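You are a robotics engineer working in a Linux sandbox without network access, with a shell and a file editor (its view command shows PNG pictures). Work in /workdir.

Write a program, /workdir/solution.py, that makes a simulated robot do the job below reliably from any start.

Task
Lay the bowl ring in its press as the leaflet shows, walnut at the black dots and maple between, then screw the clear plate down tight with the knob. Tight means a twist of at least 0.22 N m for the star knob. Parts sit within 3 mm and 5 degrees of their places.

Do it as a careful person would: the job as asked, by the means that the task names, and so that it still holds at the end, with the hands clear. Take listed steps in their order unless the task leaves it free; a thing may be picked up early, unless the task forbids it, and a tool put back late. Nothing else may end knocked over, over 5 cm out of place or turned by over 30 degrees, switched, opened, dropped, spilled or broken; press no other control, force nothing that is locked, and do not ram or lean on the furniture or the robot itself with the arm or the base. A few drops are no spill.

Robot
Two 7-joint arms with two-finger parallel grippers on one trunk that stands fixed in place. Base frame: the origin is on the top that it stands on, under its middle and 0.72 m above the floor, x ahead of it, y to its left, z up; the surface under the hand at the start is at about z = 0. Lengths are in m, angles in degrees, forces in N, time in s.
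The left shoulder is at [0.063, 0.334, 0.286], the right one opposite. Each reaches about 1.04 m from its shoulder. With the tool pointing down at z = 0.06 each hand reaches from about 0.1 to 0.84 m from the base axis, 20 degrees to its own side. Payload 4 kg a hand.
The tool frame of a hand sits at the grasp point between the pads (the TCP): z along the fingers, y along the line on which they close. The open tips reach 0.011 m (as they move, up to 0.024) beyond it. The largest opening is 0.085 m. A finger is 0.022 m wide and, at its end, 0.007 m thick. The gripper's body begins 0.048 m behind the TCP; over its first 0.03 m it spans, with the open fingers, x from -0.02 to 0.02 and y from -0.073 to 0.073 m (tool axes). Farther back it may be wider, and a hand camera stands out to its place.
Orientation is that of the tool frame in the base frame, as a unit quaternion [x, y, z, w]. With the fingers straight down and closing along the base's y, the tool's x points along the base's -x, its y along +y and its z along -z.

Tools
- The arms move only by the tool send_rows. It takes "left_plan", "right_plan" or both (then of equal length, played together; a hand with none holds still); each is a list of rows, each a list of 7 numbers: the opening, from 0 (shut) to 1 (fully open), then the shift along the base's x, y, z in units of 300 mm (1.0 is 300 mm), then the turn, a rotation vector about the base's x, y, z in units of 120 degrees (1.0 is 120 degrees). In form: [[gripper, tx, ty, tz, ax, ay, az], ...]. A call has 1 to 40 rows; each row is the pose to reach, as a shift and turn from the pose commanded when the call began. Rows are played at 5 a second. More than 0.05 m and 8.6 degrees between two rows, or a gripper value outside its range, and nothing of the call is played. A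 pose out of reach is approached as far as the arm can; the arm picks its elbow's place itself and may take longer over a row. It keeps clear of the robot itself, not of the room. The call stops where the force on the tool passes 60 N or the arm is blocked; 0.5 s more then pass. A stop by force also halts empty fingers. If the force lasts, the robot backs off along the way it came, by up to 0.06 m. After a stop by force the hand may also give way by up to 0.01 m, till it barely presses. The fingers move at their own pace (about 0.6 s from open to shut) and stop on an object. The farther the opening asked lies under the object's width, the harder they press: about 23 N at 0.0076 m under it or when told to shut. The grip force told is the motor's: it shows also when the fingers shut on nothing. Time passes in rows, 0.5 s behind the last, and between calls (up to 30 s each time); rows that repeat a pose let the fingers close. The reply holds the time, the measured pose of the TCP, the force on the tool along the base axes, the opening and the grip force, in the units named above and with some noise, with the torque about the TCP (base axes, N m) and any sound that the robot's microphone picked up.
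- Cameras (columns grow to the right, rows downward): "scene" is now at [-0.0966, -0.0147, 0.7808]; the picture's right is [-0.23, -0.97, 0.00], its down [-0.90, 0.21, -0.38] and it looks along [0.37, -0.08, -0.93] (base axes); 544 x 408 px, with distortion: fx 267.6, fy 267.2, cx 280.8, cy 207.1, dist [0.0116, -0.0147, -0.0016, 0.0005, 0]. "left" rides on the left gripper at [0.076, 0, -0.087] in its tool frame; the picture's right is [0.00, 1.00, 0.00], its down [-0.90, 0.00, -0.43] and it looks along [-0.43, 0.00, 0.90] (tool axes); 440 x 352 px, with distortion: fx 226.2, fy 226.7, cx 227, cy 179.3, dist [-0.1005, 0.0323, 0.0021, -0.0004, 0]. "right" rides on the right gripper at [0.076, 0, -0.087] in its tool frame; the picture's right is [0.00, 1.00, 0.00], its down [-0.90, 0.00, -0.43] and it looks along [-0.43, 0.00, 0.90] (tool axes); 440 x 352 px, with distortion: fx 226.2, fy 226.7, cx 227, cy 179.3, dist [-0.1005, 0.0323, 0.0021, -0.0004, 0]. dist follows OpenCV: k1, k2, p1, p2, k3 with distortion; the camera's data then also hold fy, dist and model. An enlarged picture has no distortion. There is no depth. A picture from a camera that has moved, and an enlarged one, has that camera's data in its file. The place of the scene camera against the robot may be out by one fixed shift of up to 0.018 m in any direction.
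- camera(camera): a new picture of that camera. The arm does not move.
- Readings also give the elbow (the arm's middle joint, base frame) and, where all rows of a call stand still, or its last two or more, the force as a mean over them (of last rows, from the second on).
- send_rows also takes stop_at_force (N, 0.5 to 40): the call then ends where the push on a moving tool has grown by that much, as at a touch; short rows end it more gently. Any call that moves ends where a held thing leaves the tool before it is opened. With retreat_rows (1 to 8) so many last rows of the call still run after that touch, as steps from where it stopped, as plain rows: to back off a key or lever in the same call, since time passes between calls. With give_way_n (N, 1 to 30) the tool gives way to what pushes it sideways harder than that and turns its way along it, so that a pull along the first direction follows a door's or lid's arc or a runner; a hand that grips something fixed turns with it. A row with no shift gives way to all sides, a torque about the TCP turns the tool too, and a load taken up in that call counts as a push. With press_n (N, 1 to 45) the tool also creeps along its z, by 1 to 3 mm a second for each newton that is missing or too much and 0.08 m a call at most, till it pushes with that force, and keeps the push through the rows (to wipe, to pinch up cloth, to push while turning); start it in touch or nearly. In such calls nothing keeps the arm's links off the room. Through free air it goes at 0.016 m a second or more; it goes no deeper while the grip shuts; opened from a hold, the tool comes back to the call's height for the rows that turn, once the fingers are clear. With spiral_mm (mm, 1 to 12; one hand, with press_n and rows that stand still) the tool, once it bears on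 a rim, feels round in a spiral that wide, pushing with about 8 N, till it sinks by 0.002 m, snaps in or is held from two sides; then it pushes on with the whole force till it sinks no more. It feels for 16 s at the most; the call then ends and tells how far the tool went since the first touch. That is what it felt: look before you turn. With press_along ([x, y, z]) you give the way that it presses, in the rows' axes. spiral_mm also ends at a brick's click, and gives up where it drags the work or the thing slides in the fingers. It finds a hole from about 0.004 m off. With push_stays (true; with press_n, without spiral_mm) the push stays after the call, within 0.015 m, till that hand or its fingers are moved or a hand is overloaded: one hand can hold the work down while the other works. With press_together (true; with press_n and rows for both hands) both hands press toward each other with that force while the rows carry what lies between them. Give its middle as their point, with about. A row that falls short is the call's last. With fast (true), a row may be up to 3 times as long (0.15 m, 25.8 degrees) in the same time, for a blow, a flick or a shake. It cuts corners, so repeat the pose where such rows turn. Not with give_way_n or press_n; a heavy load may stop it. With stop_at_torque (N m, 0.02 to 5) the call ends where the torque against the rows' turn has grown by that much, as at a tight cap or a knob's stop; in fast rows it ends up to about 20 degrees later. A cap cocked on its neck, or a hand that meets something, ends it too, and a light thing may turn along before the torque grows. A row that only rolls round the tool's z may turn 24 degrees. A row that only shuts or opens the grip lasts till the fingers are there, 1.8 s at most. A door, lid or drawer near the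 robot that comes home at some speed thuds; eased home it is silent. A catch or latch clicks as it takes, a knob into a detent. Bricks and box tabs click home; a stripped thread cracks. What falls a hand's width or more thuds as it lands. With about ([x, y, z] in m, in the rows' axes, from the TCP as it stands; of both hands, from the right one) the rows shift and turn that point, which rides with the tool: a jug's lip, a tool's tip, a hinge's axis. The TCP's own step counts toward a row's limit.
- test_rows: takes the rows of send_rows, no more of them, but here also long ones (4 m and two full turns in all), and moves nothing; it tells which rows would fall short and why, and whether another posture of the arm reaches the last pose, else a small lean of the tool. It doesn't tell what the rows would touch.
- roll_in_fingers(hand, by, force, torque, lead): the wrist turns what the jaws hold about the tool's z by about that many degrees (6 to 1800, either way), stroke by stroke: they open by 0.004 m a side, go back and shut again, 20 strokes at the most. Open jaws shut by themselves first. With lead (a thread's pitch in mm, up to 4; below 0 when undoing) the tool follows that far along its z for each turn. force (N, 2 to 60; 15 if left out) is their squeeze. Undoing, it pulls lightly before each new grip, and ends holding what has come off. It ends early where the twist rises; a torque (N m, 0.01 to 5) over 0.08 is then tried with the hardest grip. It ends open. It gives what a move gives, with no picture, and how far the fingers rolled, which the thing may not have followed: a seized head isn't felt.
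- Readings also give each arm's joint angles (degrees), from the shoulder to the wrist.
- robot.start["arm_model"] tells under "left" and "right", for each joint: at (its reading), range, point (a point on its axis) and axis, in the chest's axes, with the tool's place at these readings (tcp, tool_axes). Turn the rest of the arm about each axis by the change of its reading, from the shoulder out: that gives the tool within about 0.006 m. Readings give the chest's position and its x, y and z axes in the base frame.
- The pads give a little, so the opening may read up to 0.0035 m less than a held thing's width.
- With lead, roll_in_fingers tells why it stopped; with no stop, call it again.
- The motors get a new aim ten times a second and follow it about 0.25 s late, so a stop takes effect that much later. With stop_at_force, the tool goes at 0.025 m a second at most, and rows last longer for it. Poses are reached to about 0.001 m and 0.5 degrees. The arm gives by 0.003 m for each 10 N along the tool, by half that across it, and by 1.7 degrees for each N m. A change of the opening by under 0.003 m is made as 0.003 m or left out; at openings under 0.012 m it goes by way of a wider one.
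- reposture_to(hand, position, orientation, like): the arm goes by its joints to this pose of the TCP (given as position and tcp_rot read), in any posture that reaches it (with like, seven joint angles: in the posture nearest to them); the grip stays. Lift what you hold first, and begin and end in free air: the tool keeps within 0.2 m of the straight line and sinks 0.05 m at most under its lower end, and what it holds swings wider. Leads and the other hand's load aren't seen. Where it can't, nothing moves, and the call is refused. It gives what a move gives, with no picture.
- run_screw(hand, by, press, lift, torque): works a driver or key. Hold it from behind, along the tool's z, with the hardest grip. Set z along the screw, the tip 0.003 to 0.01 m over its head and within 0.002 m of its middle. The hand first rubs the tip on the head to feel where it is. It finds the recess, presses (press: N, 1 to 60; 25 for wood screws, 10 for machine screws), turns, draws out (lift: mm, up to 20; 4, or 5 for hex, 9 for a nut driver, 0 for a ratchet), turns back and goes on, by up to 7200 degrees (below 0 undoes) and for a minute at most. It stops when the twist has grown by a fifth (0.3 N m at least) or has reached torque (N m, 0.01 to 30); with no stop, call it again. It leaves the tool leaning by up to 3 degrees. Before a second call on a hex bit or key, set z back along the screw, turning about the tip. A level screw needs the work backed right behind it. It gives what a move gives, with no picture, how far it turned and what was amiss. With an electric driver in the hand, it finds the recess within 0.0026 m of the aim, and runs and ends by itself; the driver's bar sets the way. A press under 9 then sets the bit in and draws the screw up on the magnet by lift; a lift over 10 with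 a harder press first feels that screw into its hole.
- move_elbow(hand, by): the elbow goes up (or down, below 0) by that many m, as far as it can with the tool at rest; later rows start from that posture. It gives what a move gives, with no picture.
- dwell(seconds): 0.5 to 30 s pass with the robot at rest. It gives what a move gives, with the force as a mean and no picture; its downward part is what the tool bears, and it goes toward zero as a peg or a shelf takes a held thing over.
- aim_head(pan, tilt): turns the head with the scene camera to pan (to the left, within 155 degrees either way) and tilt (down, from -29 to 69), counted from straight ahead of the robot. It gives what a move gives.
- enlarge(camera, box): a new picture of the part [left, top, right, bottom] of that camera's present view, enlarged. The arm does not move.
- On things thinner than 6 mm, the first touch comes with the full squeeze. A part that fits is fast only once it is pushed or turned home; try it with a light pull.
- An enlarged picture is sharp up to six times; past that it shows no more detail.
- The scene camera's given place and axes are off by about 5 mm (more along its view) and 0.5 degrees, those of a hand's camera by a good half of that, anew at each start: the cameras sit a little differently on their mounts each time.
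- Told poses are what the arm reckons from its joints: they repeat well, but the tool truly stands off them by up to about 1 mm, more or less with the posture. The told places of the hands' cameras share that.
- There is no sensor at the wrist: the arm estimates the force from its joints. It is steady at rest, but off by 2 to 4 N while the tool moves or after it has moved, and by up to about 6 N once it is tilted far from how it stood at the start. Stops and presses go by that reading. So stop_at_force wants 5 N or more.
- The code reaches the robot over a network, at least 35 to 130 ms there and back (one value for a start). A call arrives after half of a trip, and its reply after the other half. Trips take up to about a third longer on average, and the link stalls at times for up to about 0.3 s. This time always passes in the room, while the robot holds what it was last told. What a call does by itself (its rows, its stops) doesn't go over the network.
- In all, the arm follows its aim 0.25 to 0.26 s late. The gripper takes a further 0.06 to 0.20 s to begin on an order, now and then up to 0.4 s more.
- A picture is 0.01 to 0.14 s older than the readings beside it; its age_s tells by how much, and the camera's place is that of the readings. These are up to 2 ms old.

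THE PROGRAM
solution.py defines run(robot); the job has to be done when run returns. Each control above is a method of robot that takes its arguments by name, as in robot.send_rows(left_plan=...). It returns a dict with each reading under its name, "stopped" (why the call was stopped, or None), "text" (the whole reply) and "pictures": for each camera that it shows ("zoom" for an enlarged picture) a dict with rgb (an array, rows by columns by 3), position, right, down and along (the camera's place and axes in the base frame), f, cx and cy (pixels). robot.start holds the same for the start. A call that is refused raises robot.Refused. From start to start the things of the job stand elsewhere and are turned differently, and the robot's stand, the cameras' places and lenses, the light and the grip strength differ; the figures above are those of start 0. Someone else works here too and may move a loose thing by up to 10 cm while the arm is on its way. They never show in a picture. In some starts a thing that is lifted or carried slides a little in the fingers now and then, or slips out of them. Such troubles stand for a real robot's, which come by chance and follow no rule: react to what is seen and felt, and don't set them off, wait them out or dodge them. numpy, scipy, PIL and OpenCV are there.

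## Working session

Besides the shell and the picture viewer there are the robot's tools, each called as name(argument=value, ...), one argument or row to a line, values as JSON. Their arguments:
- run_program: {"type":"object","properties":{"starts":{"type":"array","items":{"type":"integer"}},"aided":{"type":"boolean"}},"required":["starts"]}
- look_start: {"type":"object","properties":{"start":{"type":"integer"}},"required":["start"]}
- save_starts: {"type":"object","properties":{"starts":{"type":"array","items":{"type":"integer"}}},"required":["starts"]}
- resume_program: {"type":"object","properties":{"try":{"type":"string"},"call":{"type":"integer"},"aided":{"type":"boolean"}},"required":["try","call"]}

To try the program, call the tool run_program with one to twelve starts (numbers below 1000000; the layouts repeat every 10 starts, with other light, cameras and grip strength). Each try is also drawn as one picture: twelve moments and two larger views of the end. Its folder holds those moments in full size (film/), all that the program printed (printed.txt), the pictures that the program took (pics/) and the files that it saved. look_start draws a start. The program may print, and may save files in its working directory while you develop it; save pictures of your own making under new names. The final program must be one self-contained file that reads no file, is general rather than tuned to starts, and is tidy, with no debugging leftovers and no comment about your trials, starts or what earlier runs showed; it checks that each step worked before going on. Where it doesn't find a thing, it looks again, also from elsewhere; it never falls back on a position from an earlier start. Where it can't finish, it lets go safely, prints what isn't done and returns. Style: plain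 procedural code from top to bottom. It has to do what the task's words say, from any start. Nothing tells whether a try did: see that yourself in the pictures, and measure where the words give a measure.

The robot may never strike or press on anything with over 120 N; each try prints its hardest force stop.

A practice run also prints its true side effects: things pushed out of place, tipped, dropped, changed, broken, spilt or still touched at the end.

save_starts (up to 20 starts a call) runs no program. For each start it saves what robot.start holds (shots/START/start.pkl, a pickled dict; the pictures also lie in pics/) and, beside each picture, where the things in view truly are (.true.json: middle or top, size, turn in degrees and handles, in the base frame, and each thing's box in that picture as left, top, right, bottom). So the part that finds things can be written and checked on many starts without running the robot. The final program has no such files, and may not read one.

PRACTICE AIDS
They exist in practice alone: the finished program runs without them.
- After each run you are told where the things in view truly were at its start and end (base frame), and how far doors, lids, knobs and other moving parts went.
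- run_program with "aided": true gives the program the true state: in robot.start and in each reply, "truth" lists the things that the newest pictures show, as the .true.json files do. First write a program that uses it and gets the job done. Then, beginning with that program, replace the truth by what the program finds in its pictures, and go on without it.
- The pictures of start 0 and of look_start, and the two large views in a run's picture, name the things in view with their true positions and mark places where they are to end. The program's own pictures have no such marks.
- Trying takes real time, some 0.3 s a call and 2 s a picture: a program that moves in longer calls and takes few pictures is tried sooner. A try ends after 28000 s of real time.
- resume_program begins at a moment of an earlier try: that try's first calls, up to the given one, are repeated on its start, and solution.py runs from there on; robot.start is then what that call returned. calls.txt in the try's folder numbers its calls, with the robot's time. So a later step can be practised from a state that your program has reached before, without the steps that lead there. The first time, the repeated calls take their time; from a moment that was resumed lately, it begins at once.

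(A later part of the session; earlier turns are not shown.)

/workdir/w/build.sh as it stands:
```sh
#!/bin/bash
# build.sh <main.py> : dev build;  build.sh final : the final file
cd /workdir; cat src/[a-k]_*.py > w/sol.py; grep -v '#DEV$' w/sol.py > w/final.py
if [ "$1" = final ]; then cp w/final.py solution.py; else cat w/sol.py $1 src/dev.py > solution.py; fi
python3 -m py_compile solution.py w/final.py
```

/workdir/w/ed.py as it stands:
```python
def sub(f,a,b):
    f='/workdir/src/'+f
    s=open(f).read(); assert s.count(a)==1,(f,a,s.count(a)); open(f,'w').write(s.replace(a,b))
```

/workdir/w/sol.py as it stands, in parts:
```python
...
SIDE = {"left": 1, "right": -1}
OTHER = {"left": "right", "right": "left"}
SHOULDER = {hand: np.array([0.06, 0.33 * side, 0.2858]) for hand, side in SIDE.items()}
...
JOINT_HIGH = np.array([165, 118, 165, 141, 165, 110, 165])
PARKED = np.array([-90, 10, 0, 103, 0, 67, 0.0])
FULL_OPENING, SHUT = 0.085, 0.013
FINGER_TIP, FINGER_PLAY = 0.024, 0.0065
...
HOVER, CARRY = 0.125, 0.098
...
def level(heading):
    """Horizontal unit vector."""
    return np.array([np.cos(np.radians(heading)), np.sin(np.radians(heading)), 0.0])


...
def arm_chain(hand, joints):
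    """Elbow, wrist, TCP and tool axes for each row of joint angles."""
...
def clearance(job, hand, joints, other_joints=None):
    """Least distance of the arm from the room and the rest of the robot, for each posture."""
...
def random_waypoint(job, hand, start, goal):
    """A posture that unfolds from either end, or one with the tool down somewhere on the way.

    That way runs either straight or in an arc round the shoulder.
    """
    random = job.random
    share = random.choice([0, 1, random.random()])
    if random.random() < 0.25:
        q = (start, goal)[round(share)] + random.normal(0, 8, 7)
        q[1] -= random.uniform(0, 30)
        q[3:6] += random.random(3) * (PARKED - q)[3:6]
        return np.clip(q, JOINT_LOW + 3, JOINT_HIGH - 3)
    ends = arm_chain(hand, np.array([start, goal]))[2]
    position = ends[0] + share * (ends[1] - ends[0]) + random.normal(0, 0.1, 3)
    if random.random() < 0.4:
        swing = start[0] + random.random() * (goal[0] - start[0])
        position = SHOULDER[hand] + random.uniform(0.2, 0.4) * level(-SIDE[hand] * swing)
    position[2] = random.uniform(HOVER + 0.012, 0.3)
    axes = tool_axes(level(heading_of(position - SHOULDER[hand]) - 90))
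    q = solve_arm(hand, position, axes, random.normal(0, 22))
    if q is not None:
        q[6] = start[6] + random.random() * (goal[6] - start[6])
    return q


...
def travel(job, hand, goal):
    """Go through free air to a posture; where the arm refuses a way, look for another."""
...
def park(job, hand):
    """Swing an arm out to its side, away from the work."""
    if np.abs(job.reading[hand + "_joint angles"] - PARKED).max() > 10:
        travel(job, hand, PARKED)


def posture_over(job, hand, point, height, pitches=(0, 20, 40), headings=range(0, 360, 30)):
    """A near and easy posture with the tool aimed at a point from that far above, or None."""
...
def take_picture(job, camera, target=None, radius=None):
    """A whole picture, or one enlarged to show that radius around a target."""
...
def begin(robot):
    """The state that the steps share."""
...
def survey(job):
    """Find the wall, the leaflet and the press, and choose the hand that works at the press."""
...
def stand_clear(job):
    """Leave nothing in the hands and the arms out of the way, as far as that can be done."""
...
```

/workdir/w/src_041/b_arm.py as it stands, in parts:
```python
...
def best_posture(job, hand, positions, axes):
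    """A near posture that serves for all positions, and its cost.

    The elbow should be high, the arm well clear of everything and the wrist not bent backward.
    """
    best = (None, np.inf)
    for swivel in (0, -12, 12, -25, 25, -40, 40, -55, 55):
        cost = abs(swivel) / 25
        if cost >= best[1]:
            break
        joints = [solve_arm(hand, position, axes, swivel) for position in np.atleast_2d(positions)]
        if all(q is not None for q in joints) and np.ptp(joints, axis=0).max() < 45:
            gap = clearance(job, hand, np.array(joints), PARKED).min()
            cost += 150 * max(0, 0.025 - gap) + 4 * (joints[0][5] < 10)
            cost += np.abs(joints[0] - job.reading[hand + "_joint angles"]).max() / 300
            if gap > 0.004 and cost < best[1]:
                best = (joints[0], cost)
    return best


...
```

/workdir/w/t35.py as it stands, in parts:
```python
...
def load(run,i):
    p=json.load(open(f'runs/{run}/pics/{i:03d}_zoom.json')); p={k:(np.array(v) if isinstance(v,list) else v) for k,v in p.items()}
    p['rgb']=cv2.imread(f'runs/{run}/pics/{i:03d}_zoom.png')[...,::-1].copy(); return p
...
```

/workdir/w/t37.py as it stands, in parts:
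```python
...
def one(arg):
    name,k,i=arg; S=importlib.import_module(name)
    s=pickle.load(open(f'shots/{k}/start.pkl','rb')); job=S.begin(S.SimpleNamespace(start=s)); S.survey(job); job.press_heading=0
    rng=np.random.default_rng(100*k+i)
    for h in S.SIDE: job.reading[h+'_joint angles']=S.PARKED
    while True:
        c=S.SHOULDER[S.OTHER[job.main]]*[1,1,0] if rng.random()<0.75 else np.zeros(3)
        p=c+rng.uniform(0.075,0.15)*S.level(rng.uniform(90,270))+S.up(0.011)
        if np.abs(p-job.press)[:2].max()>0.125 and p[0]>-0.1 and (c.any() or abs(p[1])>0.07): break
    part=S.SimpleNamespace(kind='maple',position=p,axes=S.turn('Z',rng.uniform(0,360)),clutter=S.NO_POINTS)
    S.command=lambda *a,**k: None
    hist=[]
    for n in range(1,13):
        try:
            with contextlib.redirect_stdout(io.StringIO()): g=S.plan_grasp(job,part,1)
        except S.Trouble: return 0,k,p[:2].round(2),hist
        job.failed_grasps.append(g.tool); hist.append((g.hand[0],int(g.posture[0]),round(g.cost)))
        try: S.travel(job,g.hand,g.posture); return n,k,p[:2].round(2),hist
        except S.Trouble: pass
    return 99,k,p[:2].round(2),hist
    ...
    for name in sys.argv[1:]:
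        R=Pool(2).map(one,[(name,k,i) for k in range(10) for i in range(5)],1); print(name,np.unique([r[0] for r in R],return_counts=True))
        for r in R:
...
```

```bash
cd /workdir && python3 - <<'E'
s=open('w/t37.py').read()
s=s.replace("    while True:\n","    home=S.posture_over(job,job.main,job.press,0.125,[0],[rng.uniform(0,360)+a for a in (0,90,180)]); job.reading[job.main+'_joint angles']=home\n    while True:\n")
s=s.replace("        try: S.travel(job,g.hand","        if g.hand!=job.main: job.reading[job.main+'_joint angles']=S.PARKED\n        try: S.travel(job,g.hand").replace('for i in range(5)','for i in range(12)')
open('w/t37.py','w').write(s)
E
time python3 w/t37.py final_041
```

```text
final_041 (array([ 0,  1,  3, 99]), array([  6, 111,   1,   2]))
   99 0 [-0.02 -0.31] [('l', 129, 15), ('l', 129, 20), ('l', 129, 25), ('l', 129, 30), ('l', 129, 35), ('l', 129, 40), ('l', 129, 45), ('l', 129, 50), ('l', 129, 55), ('l', 129, 60), ('l', 129, 65), ('l', 129, 70)]
   99 1 [-0.01  0.26] [('r', 128, 12), ('r', 128, 17), ('r', 128, 22), ('r', 128, 27), ('r', 128, 32), ('r', 128, 37), ('r', 128, 42), ('r', 128, 47), ('r', 128, 52), ('r', 128, 57), ('r', 128, 62), ('r', 128, 67)]
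   0 2 [ 0.02 -0.27] []
   0 3 [-0.02  0.3 ] []
   0 3 [0.01 0.26] []
   0 5 [0.05 0.26] []
   0 6 [-0.01  0.29] []
   0 6 [0.05 0.26] []
   3 7 [-0.04  0.33] [('r', 129, 12), ('r', 129, 17), ('l', -91, 19)]
real	3m20.092s
user	6m30.730s
sys	0m2.908s
```

```bash
cd /workdir && cp src/b_arm.py /tmp/b_arm.bak && python3 - <<'E'
import sys; sys.path.insert(0,'w')
from ed import sub
sub('b_arm.py','''        swing = start[0] + random.random() * (goal[0] - start[0])
        position = SHOULDER[hand] + random.uniform(0.2, 0.4) * level(-SIDE[hand] * swing)
''','''        swing = start[0] + share * (goal[0] - start[0]) + random.normal(0, 25)
        position = SHOULDER[hand] + random.uniform(0.2, 0.55) * level(-SIDE[hand] * swing)
''')
E
cat src/[a-k]_*.py > w/sol.py; time python3 w/t36.py sol
cat > w/t38.py <<'E'
import sys,pickle; sys.path.insert(0,'w')
from sol import *
s=pickle.load(open('shots/3/start.pkl','rb')); job=begin(SimpleNamespace(start=s)); survey(job); job.reading['left_joint angles']=PARKED
g=np.array([130.,71,59,41,-28,91,-101]); print([a.round(2) for a in arm_chain('right',g)[:3]],clearance(job,'right',g))
for j in range(7):
    print(j,[clearance(job,'right',g+d*np.eye(7)[j])[0].round(3) for d in (-20,-10,10,20,30)])
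E
python3 w/t38.py
```

```text
unreachable [(9, [-0.08, -0.06]), (9, [-0.08, 0.03])]
sol 68 [ 0  0  3  2 63] 0.48
    2 5 right [-0.03  0.33] [151.  50.  55. 107. -45.  14.  -9.]
    2 6 right [-0.01  0.41] [ 142.   59.   30.   76.   37.   47. -108.]
    2 6 left [-0.06 -0.11] [ 130.   68.   27.   40.   -2.  107. -141.]
[array([[-0.2 , -0.03,  0.42]]), array([[-0.23,  0.29,  0.4 ]]), array([[-0.09,  0.27,  0.12]])] [0.03340642]
0 [np.float64(-0.089), np.float64(-0.037), np.float64(0.094), np.float64(0.145), np.float64(0.158)]
1 [np.float64(-0.022), np.float64(0.008), np.float64(0.052), np.float64(-0.045), np.float64(-0.135)]
2 [np.float64(0.033), np.float64(0.033), np.float64(0.006), np.float64(-0.024), np.float64(-0.068)]
3 [np.float64(0.033), np.float64(0.033), np.float64(0.033), np.float64(0.033), np.float64(0.029)]
4 [np.float64(0.033), np.float64(0.033), np.float64(0.019), np.float64(-0.007), np.float64(-0.038)]
5 [np.float64(0.033), np.float64(0.033), np.float64(0.033), np.float64(0.033), np.float64(0.033)]
6 [np.float64(0.033), np.float64(0.033), np.float64(0.033), np.float64(0.033), np.float64(0.033)]
real	1m14.161s
user	2m13.110s
sys	0m2.829s
```

```bash
cd /workdir && python3 - <<'E'
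import sys; sys.path.insert(0,'w')
from ed import sub
sub('b_arm.py','''    position[2] = random.uniform(HOVER + 0.012, 0.3)
''','''    position[1:] = np.clip(position[1], -SPAN, SPAN), random.uniform(HOVER + 0.012, 0.3)
''')
sub('a_head.py','''PARKED = np.array([-90, 10, 0, 103, 0, 67, 0.0])
''','''# The posture of an arm that is out of the way, and how far to the side its hand then is.
PARKED, SPAN = np.array([-90, 10, 0, 103, 0, 67, 0.0]), 0.69
''')
E
cat src/[a-k]_*.py > w/sol.py; sed -n '/^def random_waypoint/,/^def plan_route/p' src/b_arm.py; python3 w/t33.py | tail -1; python3 w/t34.py sol; python3 w/t36.py sol; python3 w/t37.py sol
cat > src/x16.py <<'E'


def run(robot):
    job = begin(robot); survey(job); job.press_heading = 0
    hand = job.main; park(job, OTHER[hand])
    for g in ([130., 71, 59, 41, -28, 91, -101], [151., 50, 55, 107, -45, 14, -9]):
        g = np.array(g)
        try:
            travel(job, hand, posture_over(job, hand, job.press, 0.125))
            print('>> goal', g, clearance(job, hand, g)); travel(job, hand, g); take_picture(job, 'scene')
        except Trouble as t: print('Mishap', t)
    stand_clear(job)
E
w/build.sh src/x16.py
```

```text
def random_waypoint(job, hand, start, goal):
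    """A posture that unfolds from either end, or one with the tool down somewhere on the way.

    That way runs either straight or in an arc round the shoulder.
    """
    random = job.random
    share = random.choice([0, 1, random.random()])
    if random.random() < 0.25:
        q = (start, goal)[round(share)] + random.normal(0, 8, 7)
        q[1] -= random.uniform(0, 30)
        q[3:6] += random.random(3) * (PARKED - q)[3:6]
        return np.clip(q, JOINT_LOW + 3, JOINT_HIGH - 3)
    ends = arm_chain(hand, np.array([start, goal]))[2]
    position = ends[0] + share * (ends[1] - ends[0]) + random.normal(0, 0.1, 3)
    if random.random() < 0.4:
        swing = start[0] + share * (goal[0] - start[0]) + random.normal(0, 25)
        position = SHOULDER[hand] + random.uniform(0.2, 0.55) * level(-SIDE[hand] * swing)
    position[1:] = np.clip(position[1], -SPAN, SPAN), random.uniform(HOVER + 0.012, 0.3)
    axes = tool_axes(level(heading_of(position - SHOULDER[hand]) - 90))
    q = solve_arm(hand, position, axes, random.normal(0, 22))
    if q is not None:
        q[6] = start[6] + random.random() * (goal[6] - start[6])
    return q


def plan_route(job, hand, goal, roundabout):
rate 1.0
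sol 320 [1.00000e+00 1.68400e+00 4.60000e-02 1.52887e+02]
unreachable [(9, [-0.08, -0.06]), (9, [-0.08, 0.03])]
sol 68 [ 0  0  3  2 63] 0.44
    2 5 right [-0.03  0.33] [151.  50.  55. 107. -45.  14.  -9.]
    2 6 right [-0.01  0.41] [ 142.   59.   30.   76.   37.   47. -108.]
    2 6 left [-0.06 -0.11] [ 130.   68.   27.   40.   -2.  107. -141.]
sol (array([0, 1]), array([  6, 114]))
   0 2 [ 0.02 -0.27] []
   0 3 [-0.02  0.3 ] []
   0 3 [0.01 0.26] []
   0 5 [0.05 0.26] []
   0 6 [-0.01  0.29] []
   0 6 [0.05 0.26] []
```

run_program(
  starts=[53,25,12],
  aided=true,
)

```text
start 53: the program ran to its end; ended at 101 s after 23 calls; force stops 0; side effects: none; picture: runs/044_start53/film.png
truly, at the start (base frame, m): walnut segment middle [0.283, 0.318, 0.011], turned -71.0 degrees; maple segment middle [0.277, 0.007, 0.011], turned -18.0 degrees; walnut segment middle [0.178, 0.036, 0.011], turned 130.0 degrees; walnut segment middle [0.173, 0.32, 0.011], turned 163.0 degrees; maple segment middle [0.294, 0.111, 0.011], turned 67.0 degrees; walnut segment middle [0.228, -0.112, 0.011], turned 66.0 degrees; maple segment middle [-0.033, 0.258, 0.011], turned -25.0 degrees; press plate middle [0.109, 0.56, 0.014], turned -72.0 degrees; star knob middle [-0.045, 0.123, 0.012], turned -134.0 degrees; bowl ring leaflet middle [0.467, 0.174, 0.133], turned -81.0 degrees; long walnut strip middle [0.42, 0.7, 0.011], turned -22.0 degrees
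truly, at the end (base frame, m): walnut segment middle [0.283, 0.318, 0.011], turned -71.0 degrees; maple segment middle [0.277, 0.007, 0.011], turned -18.0 degrees; walnut segment middle [0.178, 0.036, 0.011], turned 130.0 degrees; walnut segment middle [0.173, 0.32, 0.011], turned 163.0 degrees; maple segment middle [0.294, 0.111, 0.011], turned 67.0 degrees; walnut segment middle [0.228, -0.112, 0.011], turned 66.0 degrees; maple segment middle [-0.033, 0.258, 0.011], turned -25.0 degrees; press plate middle [0.109, 0.56, 0.014], turned -72.0 degrees; star knob middle [-0.045, 0.123, 0.012], turned -134.0 degrees; long walnut strip middle [0.42, 0.7, 0.011], turned -22.0 degrees
   #1 repos 8.5s l [0.0601, 0.6926, 0.268] [1.3, 0.5, -1.4] 0.0852 0.1 [-85, 10, 5, 102, -1, 67, 1]
   #2 repos 10.8s r [0.1598, 0.212, 0.125] [0.9, 0.7, -0.1] 0.0852 0.1 [78, 42, -1, 79, 1, 58, 129]
>> goal [ 130.   71.   59.   41.  -28.   91. -101.] [0.03340642]
   #3 repos 21.1s r [0.3186, 0.0398, 0.3297] [1.2, 1.0, 0.1] 0.0852 0.0 [63, 9, 6, 93, 3, 63, 129]
   #4 repos 26.6s r [0.0336, -0.1283, 0.2505] [1.6, -0.6, 1.2] 0.0852 0.1 [153, -17, 42, 128, 13, 65, 35]
   #5 repos 32.1s r [-0.1842, -0.2542, 0.3001] [1.4, 0.3, 0.1] 0.0852 0.0 [75, -19, -64, 112, -17, 77, 50]
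   #6 repos 37.0s r [-0.2554, -0.0431, 0.2027] [0.1, -0.9, 0.3] 0.0852 0.1 [153, 22, 22, 99, -9, 59, -30]
   #7 repos 41.4s r [-0.0872, 0.2748, 0.1236] [1.9, -0.9, -0.1] 0.0852 0.0 [130, 68, 55, 42, -24, 90, -101]
   #8 camera 
   #9 repos 46.3s r [-0.4323, -0.1246, 0.2785] [1.1, -0.5, -0.1] 0.0852 0.1 [158, 32, 1, 67, 0, 80, -80]
   #10 repos 50.6s r [-0.0914, -0.1705, 0.1841] [1.2, 0.6, 0.4] 0.0852 0.0 [84, 0, -47, 133, 0, 47, -84]
   #11 repos 54.3s r [0.0239, -0.113, 0.2979] [0.3, -0.7, 0.3] 0.0852 0.1 [12, -27, -52, 116, -22, 81, -98]
   #12 repos 58.2s r [0.1601, 0.2125, 0.1247] [0.4, -0.5, -0.4] 0.0852 0.1 [79, 42, 0, 79, 0, 58, -79]
>> goal [151.  50.  55. 107. -45.  14.  -9.] [0.01521668]
   #13 repos 66.5s r [0.1632, -0.1273, 0.2357] [-0.2, 0.0, 0.9] 0.0852 0.0 [15, -7, -41, 125, -5, 59, -35]
   #14 repos 69.6s r [-0.1431, -0.2525, 0.1881] [0.2, -0.4, 0.0] 0.0852 0.0 [65, -14, -77, 132, -17, 52, -55]
   #15 repos 72.9s r [-0.253, -0.1284, 0.2331] [1.7, 0.2, -0.4] 0.0852 0.0 [121, 16, -31, 104, 9, 61, -34]
   #16 repos 76.9s r [-0.1236, 0.1371, 0.1441] [0.8, -0.5, 1.0] 0.0852 0.0 [153, 35, 41, 105, 0, 33, -13]
   #17 repos 79.9s r [-0.0635, 0.2401, 0.1235] [0.4, -0.5, 0.8] 0.0852 0.1 [151, 47, 54, 108, -41, 13, -10]
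   #18 camera 
   #19 repos 82.3s r [-0.1913, 0.2071, 0.2002] [0.2, 0.1, 0.5] 0.0852 0.1 [158, 34, 49, 104, -22, 19, -15]
   #20 repos 85.6s r [-0.2651, -0.2069, 0.2893] [1.8, 0.3, -0.9] 0.0852 0.1 [159, 6, 0, 102, 0, 70, -1]
   #21 repos 88.9s r [0.0237, -0.1725, 0.2373] [0.4, 1.3, 0.6] 0.0852 0.1 [103, -16, 0, 133, 0, 62, 0]
   #22 repos 97.5s r [0.2781, -0.3673, 0.2284] [0.6, 0.4, 0.1] 0.0852 0.0 [-74, -9, -54, 126, -9, 59, -10]
   #23 repos 100.9s r [0.0596, -0.6921, 0.2674] [1.2, 0.8, -0.2] 0.0852 0.0 [-88, 9, 1, 103, 0, 66, 0]
real 96

start 25: the program ran to its end; ended at 98 s after 23 calls; force stops 0; side effects: none; picture: runs/044_start25/film.png
truly, at the start (base frame, m): walnut segment middle [0.454, 0.139, 0.011], turned 50.0 degrees; maple segment middle [0.16, -0.042, 0.011], turned -91.0 degrees; walnut segment middle [0.446, -0.12, 0.011], turned -165.0 degrees; maple segment middle [0.135, 0.232, 0.011], turned 1.0 degrees; walnut segment middle [0.319, 0.309, 0.011], turned 18.0 degrees; maple segment middle [0.109, -0.115, 0.011], turned -87.0 degrees; walnut segment middle [0.357, 0.035, 0.011], turned 149.0 degrees; maple segment middle [0.154, 0.165, 0.011], turned -129.0 degrees; press plate middle [0.356, 0.444, 0.014], turned 109.0 degrees; star knob middle [0.454, 0.02, 0.012], turned 125.0 degrees; long walnut strip middle [0.57, 0.65, 0.011], turned -22.0 degrees; bowl ring leaflet middle [0.622, 0.121, 0.133], turned -96.0 degrees
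truly, at the end (base frame, m): walnut segment middle [0.454, 0.139, 0.011], turned 50.0 degrees; maple segment middle [0.16, -0.042, 0.011], turned -91.0 degrees; walnut segment middle [0.446, -0.12, 0.011], turned -165.0 degrees; maple segment middle [0.135, 0.232, 0.011], turned 1.0 degrees; walnut segment middle [0.319, 0.309, 0.011], turned 18.0 degrees; maple segment middle [0.109, -0.115, 0.011], turned -87.0 degrees; walnut segment middle [0.357, 0.035, 0.011], turned 149.0 degrees; maple segment middle [0.154, 0.165, 0.011], turned -129.0 degrees; press plate middle [0.356, 0.444, 0.014], turned 109.0 degrees; star knob middle [0.454, 0.02, 0.012], turned 125.0 degrees
   #1 repos 8.1s l [0.0596, 0.6924, 0.2682] [0.5, 0.3, -1.1] 0.0852 0.2 [-86, 9, 4, 103, -1, 66, 1]
   #2 repos 10.5s r [0.3114, 0.1398, 0.1248] [0.2, 2.5, 0.7] 0.0852 0.1 [61, 40, 0, 83, 0, 56, 118]
>> goal [ 130.   71.   59.   41.  -28.   91. -101.] [0.03340642]
   #3 repos 26.1s r [0.1372, -0.1087, 0.2886] [1.4, 0.8, -0.7] 0.0852 0.0 [140, -19, 51, 119, 15, 73, -37]
   #4 repos 30.6s r [-0.1436, -0.2415, 0.2462] [-0.4, 1.7, -0.3] 0.0852 0.0 [122, -7, -29, 124, -4, 62, -64]
   #5 repos 33.2s r [-0.3613, -0.1433, 0.2697] [0.5, 0.4, -1.8] 0.0852 0.1 [157, 22, 2, 85, 0, 72, -65]
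   #6 repos 36.5s r [-0.0878, 0.2744, 0.1238] [0.7, 0.0, 2.1] 0.0852 0.0 [130, 69, 56, 42, -25, 90, -101]
   #7 camera 
   #8 repos 40.3s r [-0.3941, -0.0446, 0.153] [0.4, 1.1, -0.6] 0.0852 0.2 [160, 39, 22, 81, -16, 62, -103]
   #9 repos 44.5s r [-0.2404, -0.3037, 0.2022] [-0.5, 2.0, 0.0] 0.0852 0.1 [128, 13, -53, 119, 13, 53, -136]
   #10 repos 48.0s r [-0.107, -0.1843, 0.2398] [1.4, 0.0, 0.0] 0.0852 0.1 [68, -12, -56, 125, -11, 62, -147]
   #11 repos 50.6s r [0.058, -0.0896, 0.1629] [-0.7, 1.3, 0.1] 0.0852 0.1 [53, 6, -38, 132, 5, 42, -112]
   #12 repos 53.0s r [0.2043, -0.0069, 0.1808] [0.4, 1.1, 0.0] 0.0852 0.1 [58, 16, -9, 113, 3, 50, -143]
   #13 repos 55.2s r [0.3122, 0.1398, 0.1242] [1.3, 0.3, -0.3] 0.0852 0.1 [61, 40, 0, 83, 0, 56, -151]
>> goal [151.  50.  55. 107. -45.  14.  -9.] [0.01521668]
   #14 repos 64.5s r [0.2213, -0.1689, 0.2359] [1.0, 2.1, 0.8] 0.0852 0.1 [-3, -6, -42, 125, -5, 60, -61]
   #15 repos 70.1s r [-0.1709, -0.2807, 0.2775] [0.0, 0.9, 0.0] 0.0852 0.0 [104, -11, -50, 118, -9, 69, -49]
   #16 repos 75.0s r [-0.1236, 0.1374, 0.1436] [0.2, -0.4, 1.0] 0.0852 0.0 [153, 35, 40, 105, 1, 34, -14]
   #17 repos 78.0s r [-0.0638, 0.2406, 0.1237] [2.2, -0.2, 0.7] 0.0852 0.1 [150, 47, 54, 108, -40, 13, -12]
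   #18 camera 
   #19 repos 81.9s r [-0.2387, -0.0048, 0.2119] [-0.4, 1.4, -1.2] 0.0852 0.1 [156, 25, 34, 96, -15, 62, -2]
   #20 repos 87.0s r [-0.2074, -0.2606, 0.2868] [0.5, 0.7, 0.1] 0.0852 0.0 [101, -2, -59, 111, -2, 69, -5]
   #21 repos 90.2s r [0.081, -0.1858, 0.286] [0.9, 2.0, 0.6] 0.0852 0.1 [47, -23, -19, 126, -7, 76, -11]
   #22 repos 94.0s r [0.1823, -0.5037, 0.2734] [2.1, 1.3, 0.8] 0.0852 0.1 [-18, -13, 28, 123, 6, 69, -2]
   #23 repos 97.9s r [0.0596, -0.6925, 0.268] [0.6, 1.5, -0.2] 0.0852 0.1 [-86, 10, 4, 102, 0, 67, 1]
real 90

start 12: the program ran to its end; ended at 103 s after 23 calls; force stops 0; side effects: none; picture: runs/044_start12/film.png
truly, at the start (base frame, m): walnut segment middle [0.483, 0.088, 0.011], turned -104.0 degrees; walnut segment middle [0.1, -0.238, 0.011], turned 102.0 degrees; maple segment middle [0.271, 0.056, 0.011], turned -138.0 degrees; walnut segment middle [0.107, -0.156, 0.011], turned 178.0 degrees; maple segment middle [0.413, -0.322, 0.011], turned 45.0 degrees; walnut segment middle [0.388, -0.225, 0.011], turned -17.0 degrees; maple segment middle [0.423, 0.006, 0.011], turned -104.0 degrees; press plate middle [0.239, 0.202, 0.014], turned -95.0 degrees; star knob middle [0.178, -0.378, 0.012], turned -98.0 degrees; bowl ring leaflet middle [0.564, -0.321, 0.133], turned -90.0 degrees; long maple strip middle [0.51, -0.7, 0.011], turned 18.0 degrees
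truly, at the end (base frame, m): walnut segment middle [0.483, 0.088, 0.011], turned -104.0 degrees; maple segment middle [0.185, -0.573, 0.011], turned -154.0 degrees; walnut segment middle [0.1, -0.238, 0.011], turned 102.0 degrees; maple segment middle [0.271, 0.056, 0.011], turned -138.0 degrees; walnut segment middle [0.107, -0.156, 0.011], turned 178.0 degrees; maple segment middle [0.413, -0.322, 0.011], turned 45.0 degrees; walnut segment middle [0.388, -0.225, 0.011], turned -17.0 degrees; maple segment middle [0.423, 0.006, 0.011], turned -104.0 degrees; press plate middle [0.239, 0.202, 0.014], turned -95.0 degrees; star knob middle [0.178, -0.378, 0.012], turned -98.0 degrees
   #1 repos 7.8s r [0.0601, -0.6924, 0.2678] [2.0, 0.5, 0.3] 0.0853 0.0 [-86, 10, 3, 103, 0, 67, 0]
   #2 repos 10.3s l [0.2678, -0.1996, 0.1242] [-0.3, -0.3, 1.3] 0.0853 0.0 [68, 44, 0, 74, 0, 60, 141]
>> goal [ 130.   71.   59.   41.  -28.   91. -101.] [0.03340642]
   #3 repos 31.2s l [0.1235, 0.1059, 0.2391] [-1.6, -0.6, 0.8] 0.0853 0.1 [111, -8, 33, 126, 5, 60, 99]
   #4 repos 35.2s l [-0.1305, 0.2176, 0.2621] [-0.2, -2.7, 0.3] 0.0853 0.1 [138, -8, -8, 123, -1, 65, 35]
   #5 repos 39.0s l [-0.2185, -0.0128, 0.1447] [-1.9, 0.7, 0.5] 0.0853 0.0 [150, 30, 31, 102, -19, 52, -26]
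   #6 repos 43.5s l [-0.0876, -0.2746, 0.1231] [-1.4, -0.7, 2.3] 0.0853 0.0 [130, 69, 57, 42, -25, 90, -101]
   #7 camera 
   #8 repos 47.8s l [-0.2704, 0.1398, 0.2943] [-1.1, -2.0, 2.1] 0.0853 0.0 [149, 11, 0, 96, 0, 72, -149]
   #9 repos 49.7s l [-0.1044, 0.1855, 0.2702] [-1.8, -1.5, 0.0] 0.0853 0.0 [148, -10, 8, 122, 1, 67, -154]
   #10 repos 53.0s l [0.1222, 0.13, 0.2668] [-1.7, -1.9, 0.4] 0.0853 0.0 [93, -12, 17, 124, 3, 67, -156]
   #11 repos 56.4s l [0.2684, -0.2, 0.1249] [-0.3, -2.1, 0.9] 0.0853 0.2 [69, 44, 2, 74, -1, 60, -157]
>> goal [151.  50.  55. 107. -45.  14.  -9.] [0.01521668]
   #12 repos 64.8s l [0.2313, 0.1477, 0.2634] [0.3, -2.3, 1.4] 0.0853 0.0 [117, -14, 58, 121, 13, 66, -137]
   #13 repos 71.5s l [-0.0863, 0.1646, 0.1927] [-1.3, -0.6, 1.0] 0.0853 0.1 [42, -8, -78, 131, -10, 51, -61]
   #14 repos 76.0s l [-0.1808, 0.2545, 0.1397] [-1.3, -2.5, 1.3] 0.0853 0.0 [127, 12, -39, 133, 13, 37, -59]
   #15 repos 80.0s l [-0.2794, -0.1493, 0.2017] [-1.2, -0.6, -0.3] 0.0853 0.1 [156, 28, 33, 105, -5, 17, -19]
   #16 repos 82.5s l [-0.0642, -0.2393, 0.1235] [-1.5, 0.9, 0.3] 0.0853 0.0 [151, 47, 54, 108, -42, 13, -10]
   #17 camera 
   #18 repos 85.2s l [-0.2066, -0.1311, 0.1812] [0.4, -2.3, 1.3] 0.0853 0.1 [157, 28, 41, 109, -14, 24, -10]
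   #19 repos 87.3s l [-0.1385, 0.1831, 0.1414] [-0.2, -0.9, -0.4] 0.0853 0.2 [154, 7, 12, 135, -2, 36, -11]
   #20 repos 91.0s l [-0.06, 0.2537, 0.2496] [-1.4, -2.2, 1.9] 0.0853 0.1 [86, -27, -32, 132, -15, 72, -7]
   #21 repos 98.0s l [0.3056, 0.2441, 0.2385] [-1.1, -2.2, 0.6] 0.0853 0.0 [-50, 0, -68, 120, 0, 60, -12]
   #22 repos 101.5s l [0.1049, 0.6913, 0.3799] [0.6, -1.2, 0.9] 0.0853 0.1 [-92, -3, -6, 98, -2, 70, -4]
   #23 repos 102.9s l [0.0603, 0.692, 0.2674] [-0.6, -0.3, 2.3] 0.0853 0.0 [-88, 10, 2, 103, 0, 67, 0]
real 105
```

```bash
cd /workdir && w/build.sh final; grep -hE 'Mishap|REFUSED|stopped|>>' runs/044_*/printed.txt | cut -c1-250
```

```text
>> goal [ 130.   71.   59.   41.  -28.   91. -101.] [0.03340642]
>> goal [151.  50.  55. 107. -45.  14.  -9.] [0.01521668]
>> goal [ 130.   71.   59.   41.  -28.   91. -101.] [0.03340642]
>> goal [151.  50.  55. 107. -45.  14.  -9.] [0.01521668]
>> goal [ 130.   71.   59.   41.  -28.   91. -101.] [0.03340642]
>> goal [151.  50.  55. 107. -45.  14.  -9.] [0.01521668]
```

```bash
cd /workdir && python3 - <<'E'
import sys; sys.path.insert(0,'w')
from ed import sub
sub('b_arm.py','''    The elbow should be high, the arm well clear of everything and the wrist not bent backward.
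''','''    The elbow should be high, the arm well clear of everything and the wrist not bent backward.
    Reaching round behind the trunk is a last resort.
''')
sub('b_arm.py','''            cost += 150 * max(0, 0.025 - gap) + 4 * (joints[0][5] < 10)
''','''            cost += 150 * max(0, 0.025 - gap) + 4 * (joints[0][5] < 10) + 10 * (joints[0][0] > 120)
''')
E
w/build.sh final; awk 'length>100' solution.py; python3 w/t37.py sol | head -1; md5sum solution.py; cp solution.py w/final_045.py; mkdir -p w/src_045 && cp src/*.py w/src_045/
```

```text
sol (array([0, 1]), array([  6, 114]))
0df01feea9945f8747b6506fc41f09bc  solution.py
```

run_program(
  starts=[65,66,67,64],
)

```text
start 65: the program ran to its end; ended at 877 s after 352 calls; force stops 0; side effects: none; picture: runs/045_start65/film.png
truly, at the start (base frame, m): walnut segment middle [0.454, 0.139, 0.011], turned 50.0 degrees; maple segment middle [0.16, -0.042, 0.011], turned -91.0 degrees; walnut segment middle [0.446, -0.12, 0.011], turned -165.0 degrees; maple segment middle [0.135, 0.232, 0.011], turned 1.0 degrees; walnut segment middle [0.319, 0.309, 0.011], turned 18.0 degrees; maple segment middle [0.109, -0.115, 0.011], turned -87.0 degrees; walnut segment middle [0.357, 0.035, 0.011], turned 149.0 degrees; maple segment middle [0.154, 0.165, 0.011], turned -129.0 degrees; press plate middle [0.356, 0.444, 0.014], turned 109.0 degrees; star knob middle [0.454, 0.02, 0.012], turned 125.0 degrees; bowl ring leaflet middle [0.622, 0.121, 0.133], turned -96.0 degrees; long walnut strip middle [0.57, 0.65, 0.011], turned -22.0 degrees
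truly, at the end (base frame, m): walnut segment middle [0.36, 0.15, 0.029], turned -90.0 degrees; maple segment middle [0.274, 0.114, 0.029], turned 135.0 degrees; walnut segment middle [0.26, 0.149, 0.029], turned 90.0 degrees; maple segment middle [0.275, 0.186, 0.029], turned 45.0 degrees; walnut segment middle [0.31, 0.2, 0.029], turned 0.0 degrees; maple segment middle [0.345, 0.114, 0.029], turned -135.0 degrees; walnut segment middle [0.309, 0.1, 0.029], turned 0.0 degrees; maple segment middle [0.345, 0.186, 0.029], turned -45.0 degrees; press plate middle [0.309, 0.15, 0.054], turned 57.0 degrees; star knob middle [0.31, 0.15, 0.079], turned 4.0 degrees
Mishap: stopped (right hand): the held thing left the tool; the commanded pose is now the measured one.
Mishap: stopped (right hand): the held thing left the tool; the commanded pose is now the measured one.
Mishap: the walnut lay astray on the press.
The ring is laid and the plate is screwed down tight.

start 66: the program ran to its end; ended at 968 s after 383 calls; force stops 0; side effects: none; picture: runs/045_start66/film.png
truly, at the start (base frame, m): walnut segment middle [0.06, 0.241, 0.011], turned -172.0 degrees; maple segment middle [0.374, 0.056, 0.011], turned -83.0 degrees; walnut segment middle [0.091, -0.071, 0.011], turned 4.0 degrees; maple segment middle [0.436, 0.247, 0.011], turned 79.0 degrees; walnut segment middle [0.352, 0.404, 0.011], turned 45.0 degrees; maple segment middle [0.177, -0.159, 0.011], turned -79.0 degrees; walnut segment middle [0.396, 0.145, 0.011], turned 92.0 degrees; maple segment middle [0.386, 0.334, 0.011], turned -145.0 degrees; press plate middle [0.194, 0.606, 0.014], turned -71.0 degrees; star knob middle [0.254, 0.047, 0.012], turned 135.0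 degrees; bowl ring leaflet middle [0.605, 0.059, 0.133], turned -86.0 degrees; long walnut strip middle [0.52, 0.7, 0.011], turned -22.0 degrees
truly, at the end (base frame, m): walnut segment middle [0.26, 0.251, 0.029], turned 0.0 degrees; maple segment middle [0.225, 0.236, 0.029], turned 45.0 degrees; walnut segment middle [0.21, 0.201, 0.029], turned 90.0 degrees; maple segment middle [0.295, 0.236, 0.029], turned -45.0 degrees; walnut segment middle [0.258, 0.15, 0.029], turned 180.0 degrees; maple segment middle [0.295, 0.164, 0.029], turned -135.0 degrees; walnut segment middle [0.31, 0.201, 0.029], turned -90.0 degrees; maple segment middle [0.224, 0.165, 0.029], turned 135.0 degrees; press plate middle [0.26, 0.2, 0.054], turned -163.0 degrees; star knob middle [0.26, 0.2, 0.08], turned 24.0 degrees
Mishap: stopped in row 5 (left hand): the held thing left the tool; the commanded pose is now the measured one.
The ring is laid and the plate is screwed down tight.

start 67: the program ran to its end; ended at 860 s after 329 calls; force stops 0; side effects: none; picture: runs/045_start67/film.png
truly, at the start (base frame, m): walnut segment middle [0.274, 0.35, 0.011], turned 169.0 degrees; maple segment middle [0.458, 0.178, 0.011], turned 149.0 degrees; walnut segment middle [0.126, -0.122, 0.011], turned -17.0 degrees; maple segment middle [0.466, 0.282, 0.011], turned -75.0 degrees; walnut segment middle [0.182, 0.436, 0.011], turned -75.0 degrees; maple segment middle [0.379, -0.165, 0.011], turned -23.0 degrees; walnut segment middle [0.455, -0.162, 0.011], turned 59.0 degrees; maple segment middle [0.351, 0.294, 0.011], turned -61.0 degrees; press plate middle [0.326, 0.457, 0.014], turned -89.0 degrees; star knob middle [0.212, -0.072, 0.012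], turned 29.0 degrees; bowl ring leaflet middle [0.608, 0.053, 0.133], turned -88.0 degrees; long walnut strip middle [0.57, 0.65, 0.011], turned -22.0 degrees
truly, at the end (base frame, m): walnut segment middle [0.36, 0.151, 0.029], turned -90.0 degrees; maple segment middle [0.275, 0.186, 0.029], turned 45.0 degrees; walnut segment middle [0.31, 0.2, 0.029], turned 0.0 degrees; maple segment middle [0.274, 0.116, 0.029], turned 135.0 degrees; walnut segment middle [0.309, 0.1, 0.029], turned 180.0 degrees; maple segment middle [0.346, 0.116, 0.029], turned -135.0 degrees; walnut segment middle [0.26, 0.151, 0.029], turned 90.0 degrees; maple segment middle [0.346, 0.186, 0.029], turned -45.0 degrees; press plate middle [0.31, 0.151, 0.054], turned -122.0 degrees; star knob middle [0.31, 0.15, 0.08], turned -166.0 degrees
The ring is laid and the plate is screwed down tight.

start 64: the program ran to its end; ended at 451 s after 255 calls; force stops 0; side effects: none; picture: runs/045_start64/film.png
truly, at the start (base frame, m): walnut segment middle [0.249, 0.021, 0.011], turned 83.0 degrees; maple segment middle [0.032, 0.238, 0.011], turned 94.0 degrees; walnut segment middle [0.358, 0.141, 0.011], turned -116.0 degrees; walnut segment middle [0.194, 0.371, 0.011], turned 156.0 degrees; maple segment middle [0.206, -0.058, 0.011], turned -150.0 degrees; walnut segment middle [0.317, -0.208, 0.011], turned -96.0 degrees; maple segment middle [0.298, 0.357, 0.011], turned 119.0 degrees; press plate middle [0.318, 0.475, 0.014], turned -89.0 degrees; star knob middle [0.344, 0.035, 0.012], turned 123.0 degrees; bowl ring leaflet middle [0.528, 0.162, 0.133], turned -81.0 degrees; long walnut strip middle [0.47, 0.65, 0.011], turned -22.0 degrees
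truly, at the end (base frame, m): walnut segment middle [0.26, 0.151, 0.029], turned -89.0 degrees; maple segment middle [0.032, 0.238, 0.011], turned 94.0 degrees; walnut segment middle [0.211, 0.2, 0.029], turned 0.0 degrees; maple segment middle [0.091, 0.419, 0.011], turned 52.0 degrees; walnut segment middle [0.091, 0.266, 0.011], turned 62.0 degrees; maple segment middle [0.206, -0.058, 0.011], turned -150.0 degrees; walnut segment middle [0.161, 0.15, 0.029], turned 90.0 degrees; maple segment middle [0.298, 0.357, 0.011], turned 119.0 degrees; press plate middle [0.318, 0.475, 0.014], turned -89.0 degrees; star knob middle [0.344, 0.035, 0.012], turned 123.0 degrees
Mishap: stopped in row 3 (right hand): the held thing left the tool; the commanded pose is now the measured one.
Mishap: the walnut lies out of reach.
Mishap: the walnut lies out of reach.
Mishap: the walnut lies out of reach.
Mishap: the walnut lies out of reach.
Mishap: the walnut lies out of reach.
Mishap: the walnut lies out of reach.
Mishap: the walnut lies out of reach.
Mishap: the walnut lies out of reach.
Mishap: the walnut lies out of reach.
Mishap: the walnut lies out of reach.
Mishap: the walnut lies out of reach.
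Mishap: the walnut lies out of reach.
Mishap: the walnut lies out of reach.
Mishap: the walnut lies out of reach.
Mishap: the walnut lies out of reach.
Giving up: 5 segments are not laid; the plate is not on; the knob is not tight.
```

View /workdir/runs/045_start64/film.png

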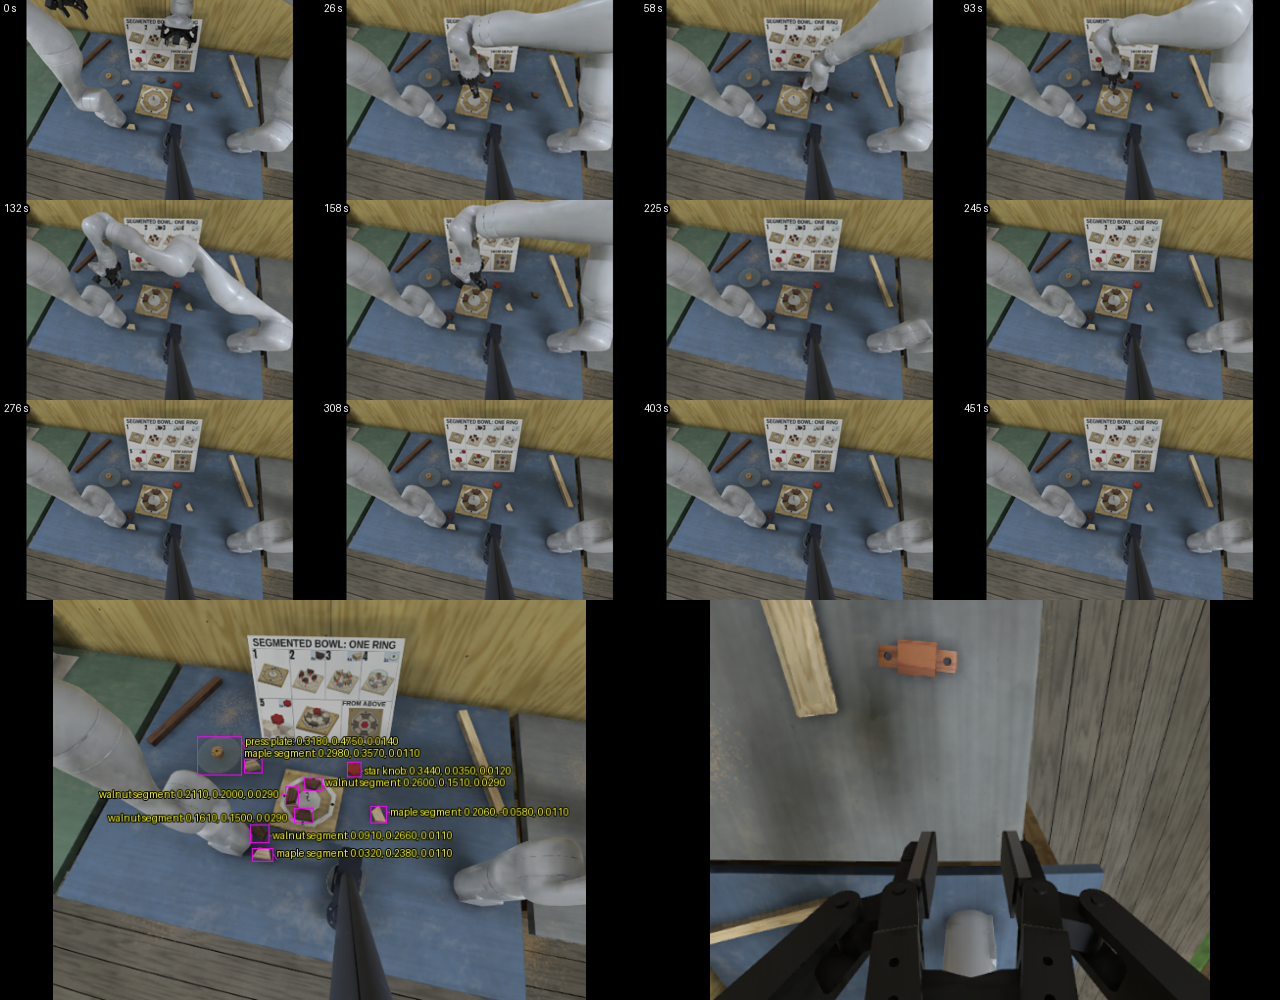

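```bash
cd /workdir; ls runs/045_start64/pics | grep png | tr '\n' ' '; sed -n 60,135p runs/045_start64/calls.txt | tr '\n' ';'
```

```text
000_left.png 000_right.png 000_scene.png 004_zoom.png 007_zoom.png 010_zoom.png 013_zoom.png 019_scene.png 020_zoom.png 021_zoom.png 022_zoom.png 023_zoom.png 024_zoom.png 025_zoom.png 026_zoom.png 027_zoom.png 028_zoom.png 029_zoom.png 036_zoom.png 059_zoom.png 080_zoom.png 087_scene.png 096_zoom.png 099_zoom.png 101_zoom.png 103_zoom.png 106_zoom.png 108_zoom.png 112_zoom.png 135_scene.png 136_zoom.png 137_zoom.png 138_scene.png 139_zoom.png 142_left.png 143_zoom.png 146_left.png 147_zoom.png 150_scene.png 151_zoom.png 154_left.png 157_left.png 158_zoom.png 161_scene.png 162_zoom.png 165_left.png 168_left.png 169_zoom.png 172_scene.png 173_zoom.png 176_left.png 179_left.png 180_zoom.png 183_scene.png 184_zoom.png 187_left.png 190_left.png 191_zoom.png 194_scene.png 195_zoom.png 196_zoom.png 199_left.png 202_left.png 203_zoom.png 205_scene.png 206_zoom.png 209_left.png 212_left.png 213_zoom.png 215_scene.png 216_zoom.png 217_zoom.png 220_left.png 223_left.png 224_zoom.png 226_scene.png 227_zoom.png 228_zoom.png 231_left.png 234_left.png 235_zoom.png 237_scene.png 238_zoom.png 241_left.png 244_left.png 245_zoom.png 247_scene.png 248_zoom.png 251_left.png 254_left.png 255_zoom.png 257_scene.png 258_zoom.png 261_left.png 264_left.png 265_zoom.png 267_scene.png 268_zoom.png 271_left.png 274_left.png 275_zoom.png 277_scene.png 278_zoom.png 281_left.png 284_left.png 285_zoom.png 60 121.8 s send_rows;61 123.2 s send_rows;62 132.0 s reposture_to;63 132.1 s enlarge;64 133.7 s send_rows;65 135.4 s send_rows;66 137.0 s send_rows;67 138.5 s send_rows;68 140.2 s send_rows;69 140.3 s camera;70 143.0 s reposture_to;71 144.2 s send_rows;72 145.6 s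 send_rows;73 146.6 s send_rows;74 147.5 s send_rows;75 149.1 s send_rows;76 154.4 s reposture_to;77 154.5 s enlarge;78 158.4 s reposture_to;79 158.5 s enlarge;80 161.1 s reposture_to;81 161.2 s enlarge;82 165.2 s reposture_to;83 165.3 s enlarge;84 169.2 s reposture_to;85 169.3 s enlarge;86 173.1 s reposture_to;87 173.2 s enlarge;88 179.4 s send_rows;89 182.4 s reposture_to;90 182.6 s enlarge;91 184.3 s send_rows;92 185.9 s send_rows;93 187.4 s send_rows;94 188.9 s send_rows;95 190.5 s send_rows;96 197.9 s reposture_to;97 198.9 s send_rows;98 201.2 s send_rows;99 202.1 s send_rows;100 203.3 s send_rows;101 207.9 s send_rows;102 212.5 s send_rows;103 213.3 s send_rows;104 215.2 s send_rows;105 216.6 s send_rows;106 221.5 s reposture_to;107 225.1 s reposture_to;108 227.1 s reposture_to;109 227.2 s camera;110 227.4 s enlarge;111 227.7 s enlarge;112 228.3 s camera;113 228.6 s enlarge;114 230.2 s send_rows;115 232.5 s reposture_to;116 232.6 s camera;117 232.8 s enlarge;118 234.4 s send_rows;119 238.4 s reposture_to;120 238.6 s camera;121 238.8 s enlarge;122 244.4 s reposture_to;123 244.6 s camera;124 244.8 s enlarge;125 246.4 s send_rows;126 248.7 s reposture_to;127 248.8 s camera;128 250.2 s send_rows;129 254.3 s reposture_to;130 254.4 s camera;131 254.7 s enlarge;132 260.3 s reposture_to;133 260.5 s camera;134 260.7 s enlarge;135 262.3 s send_rows;
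```

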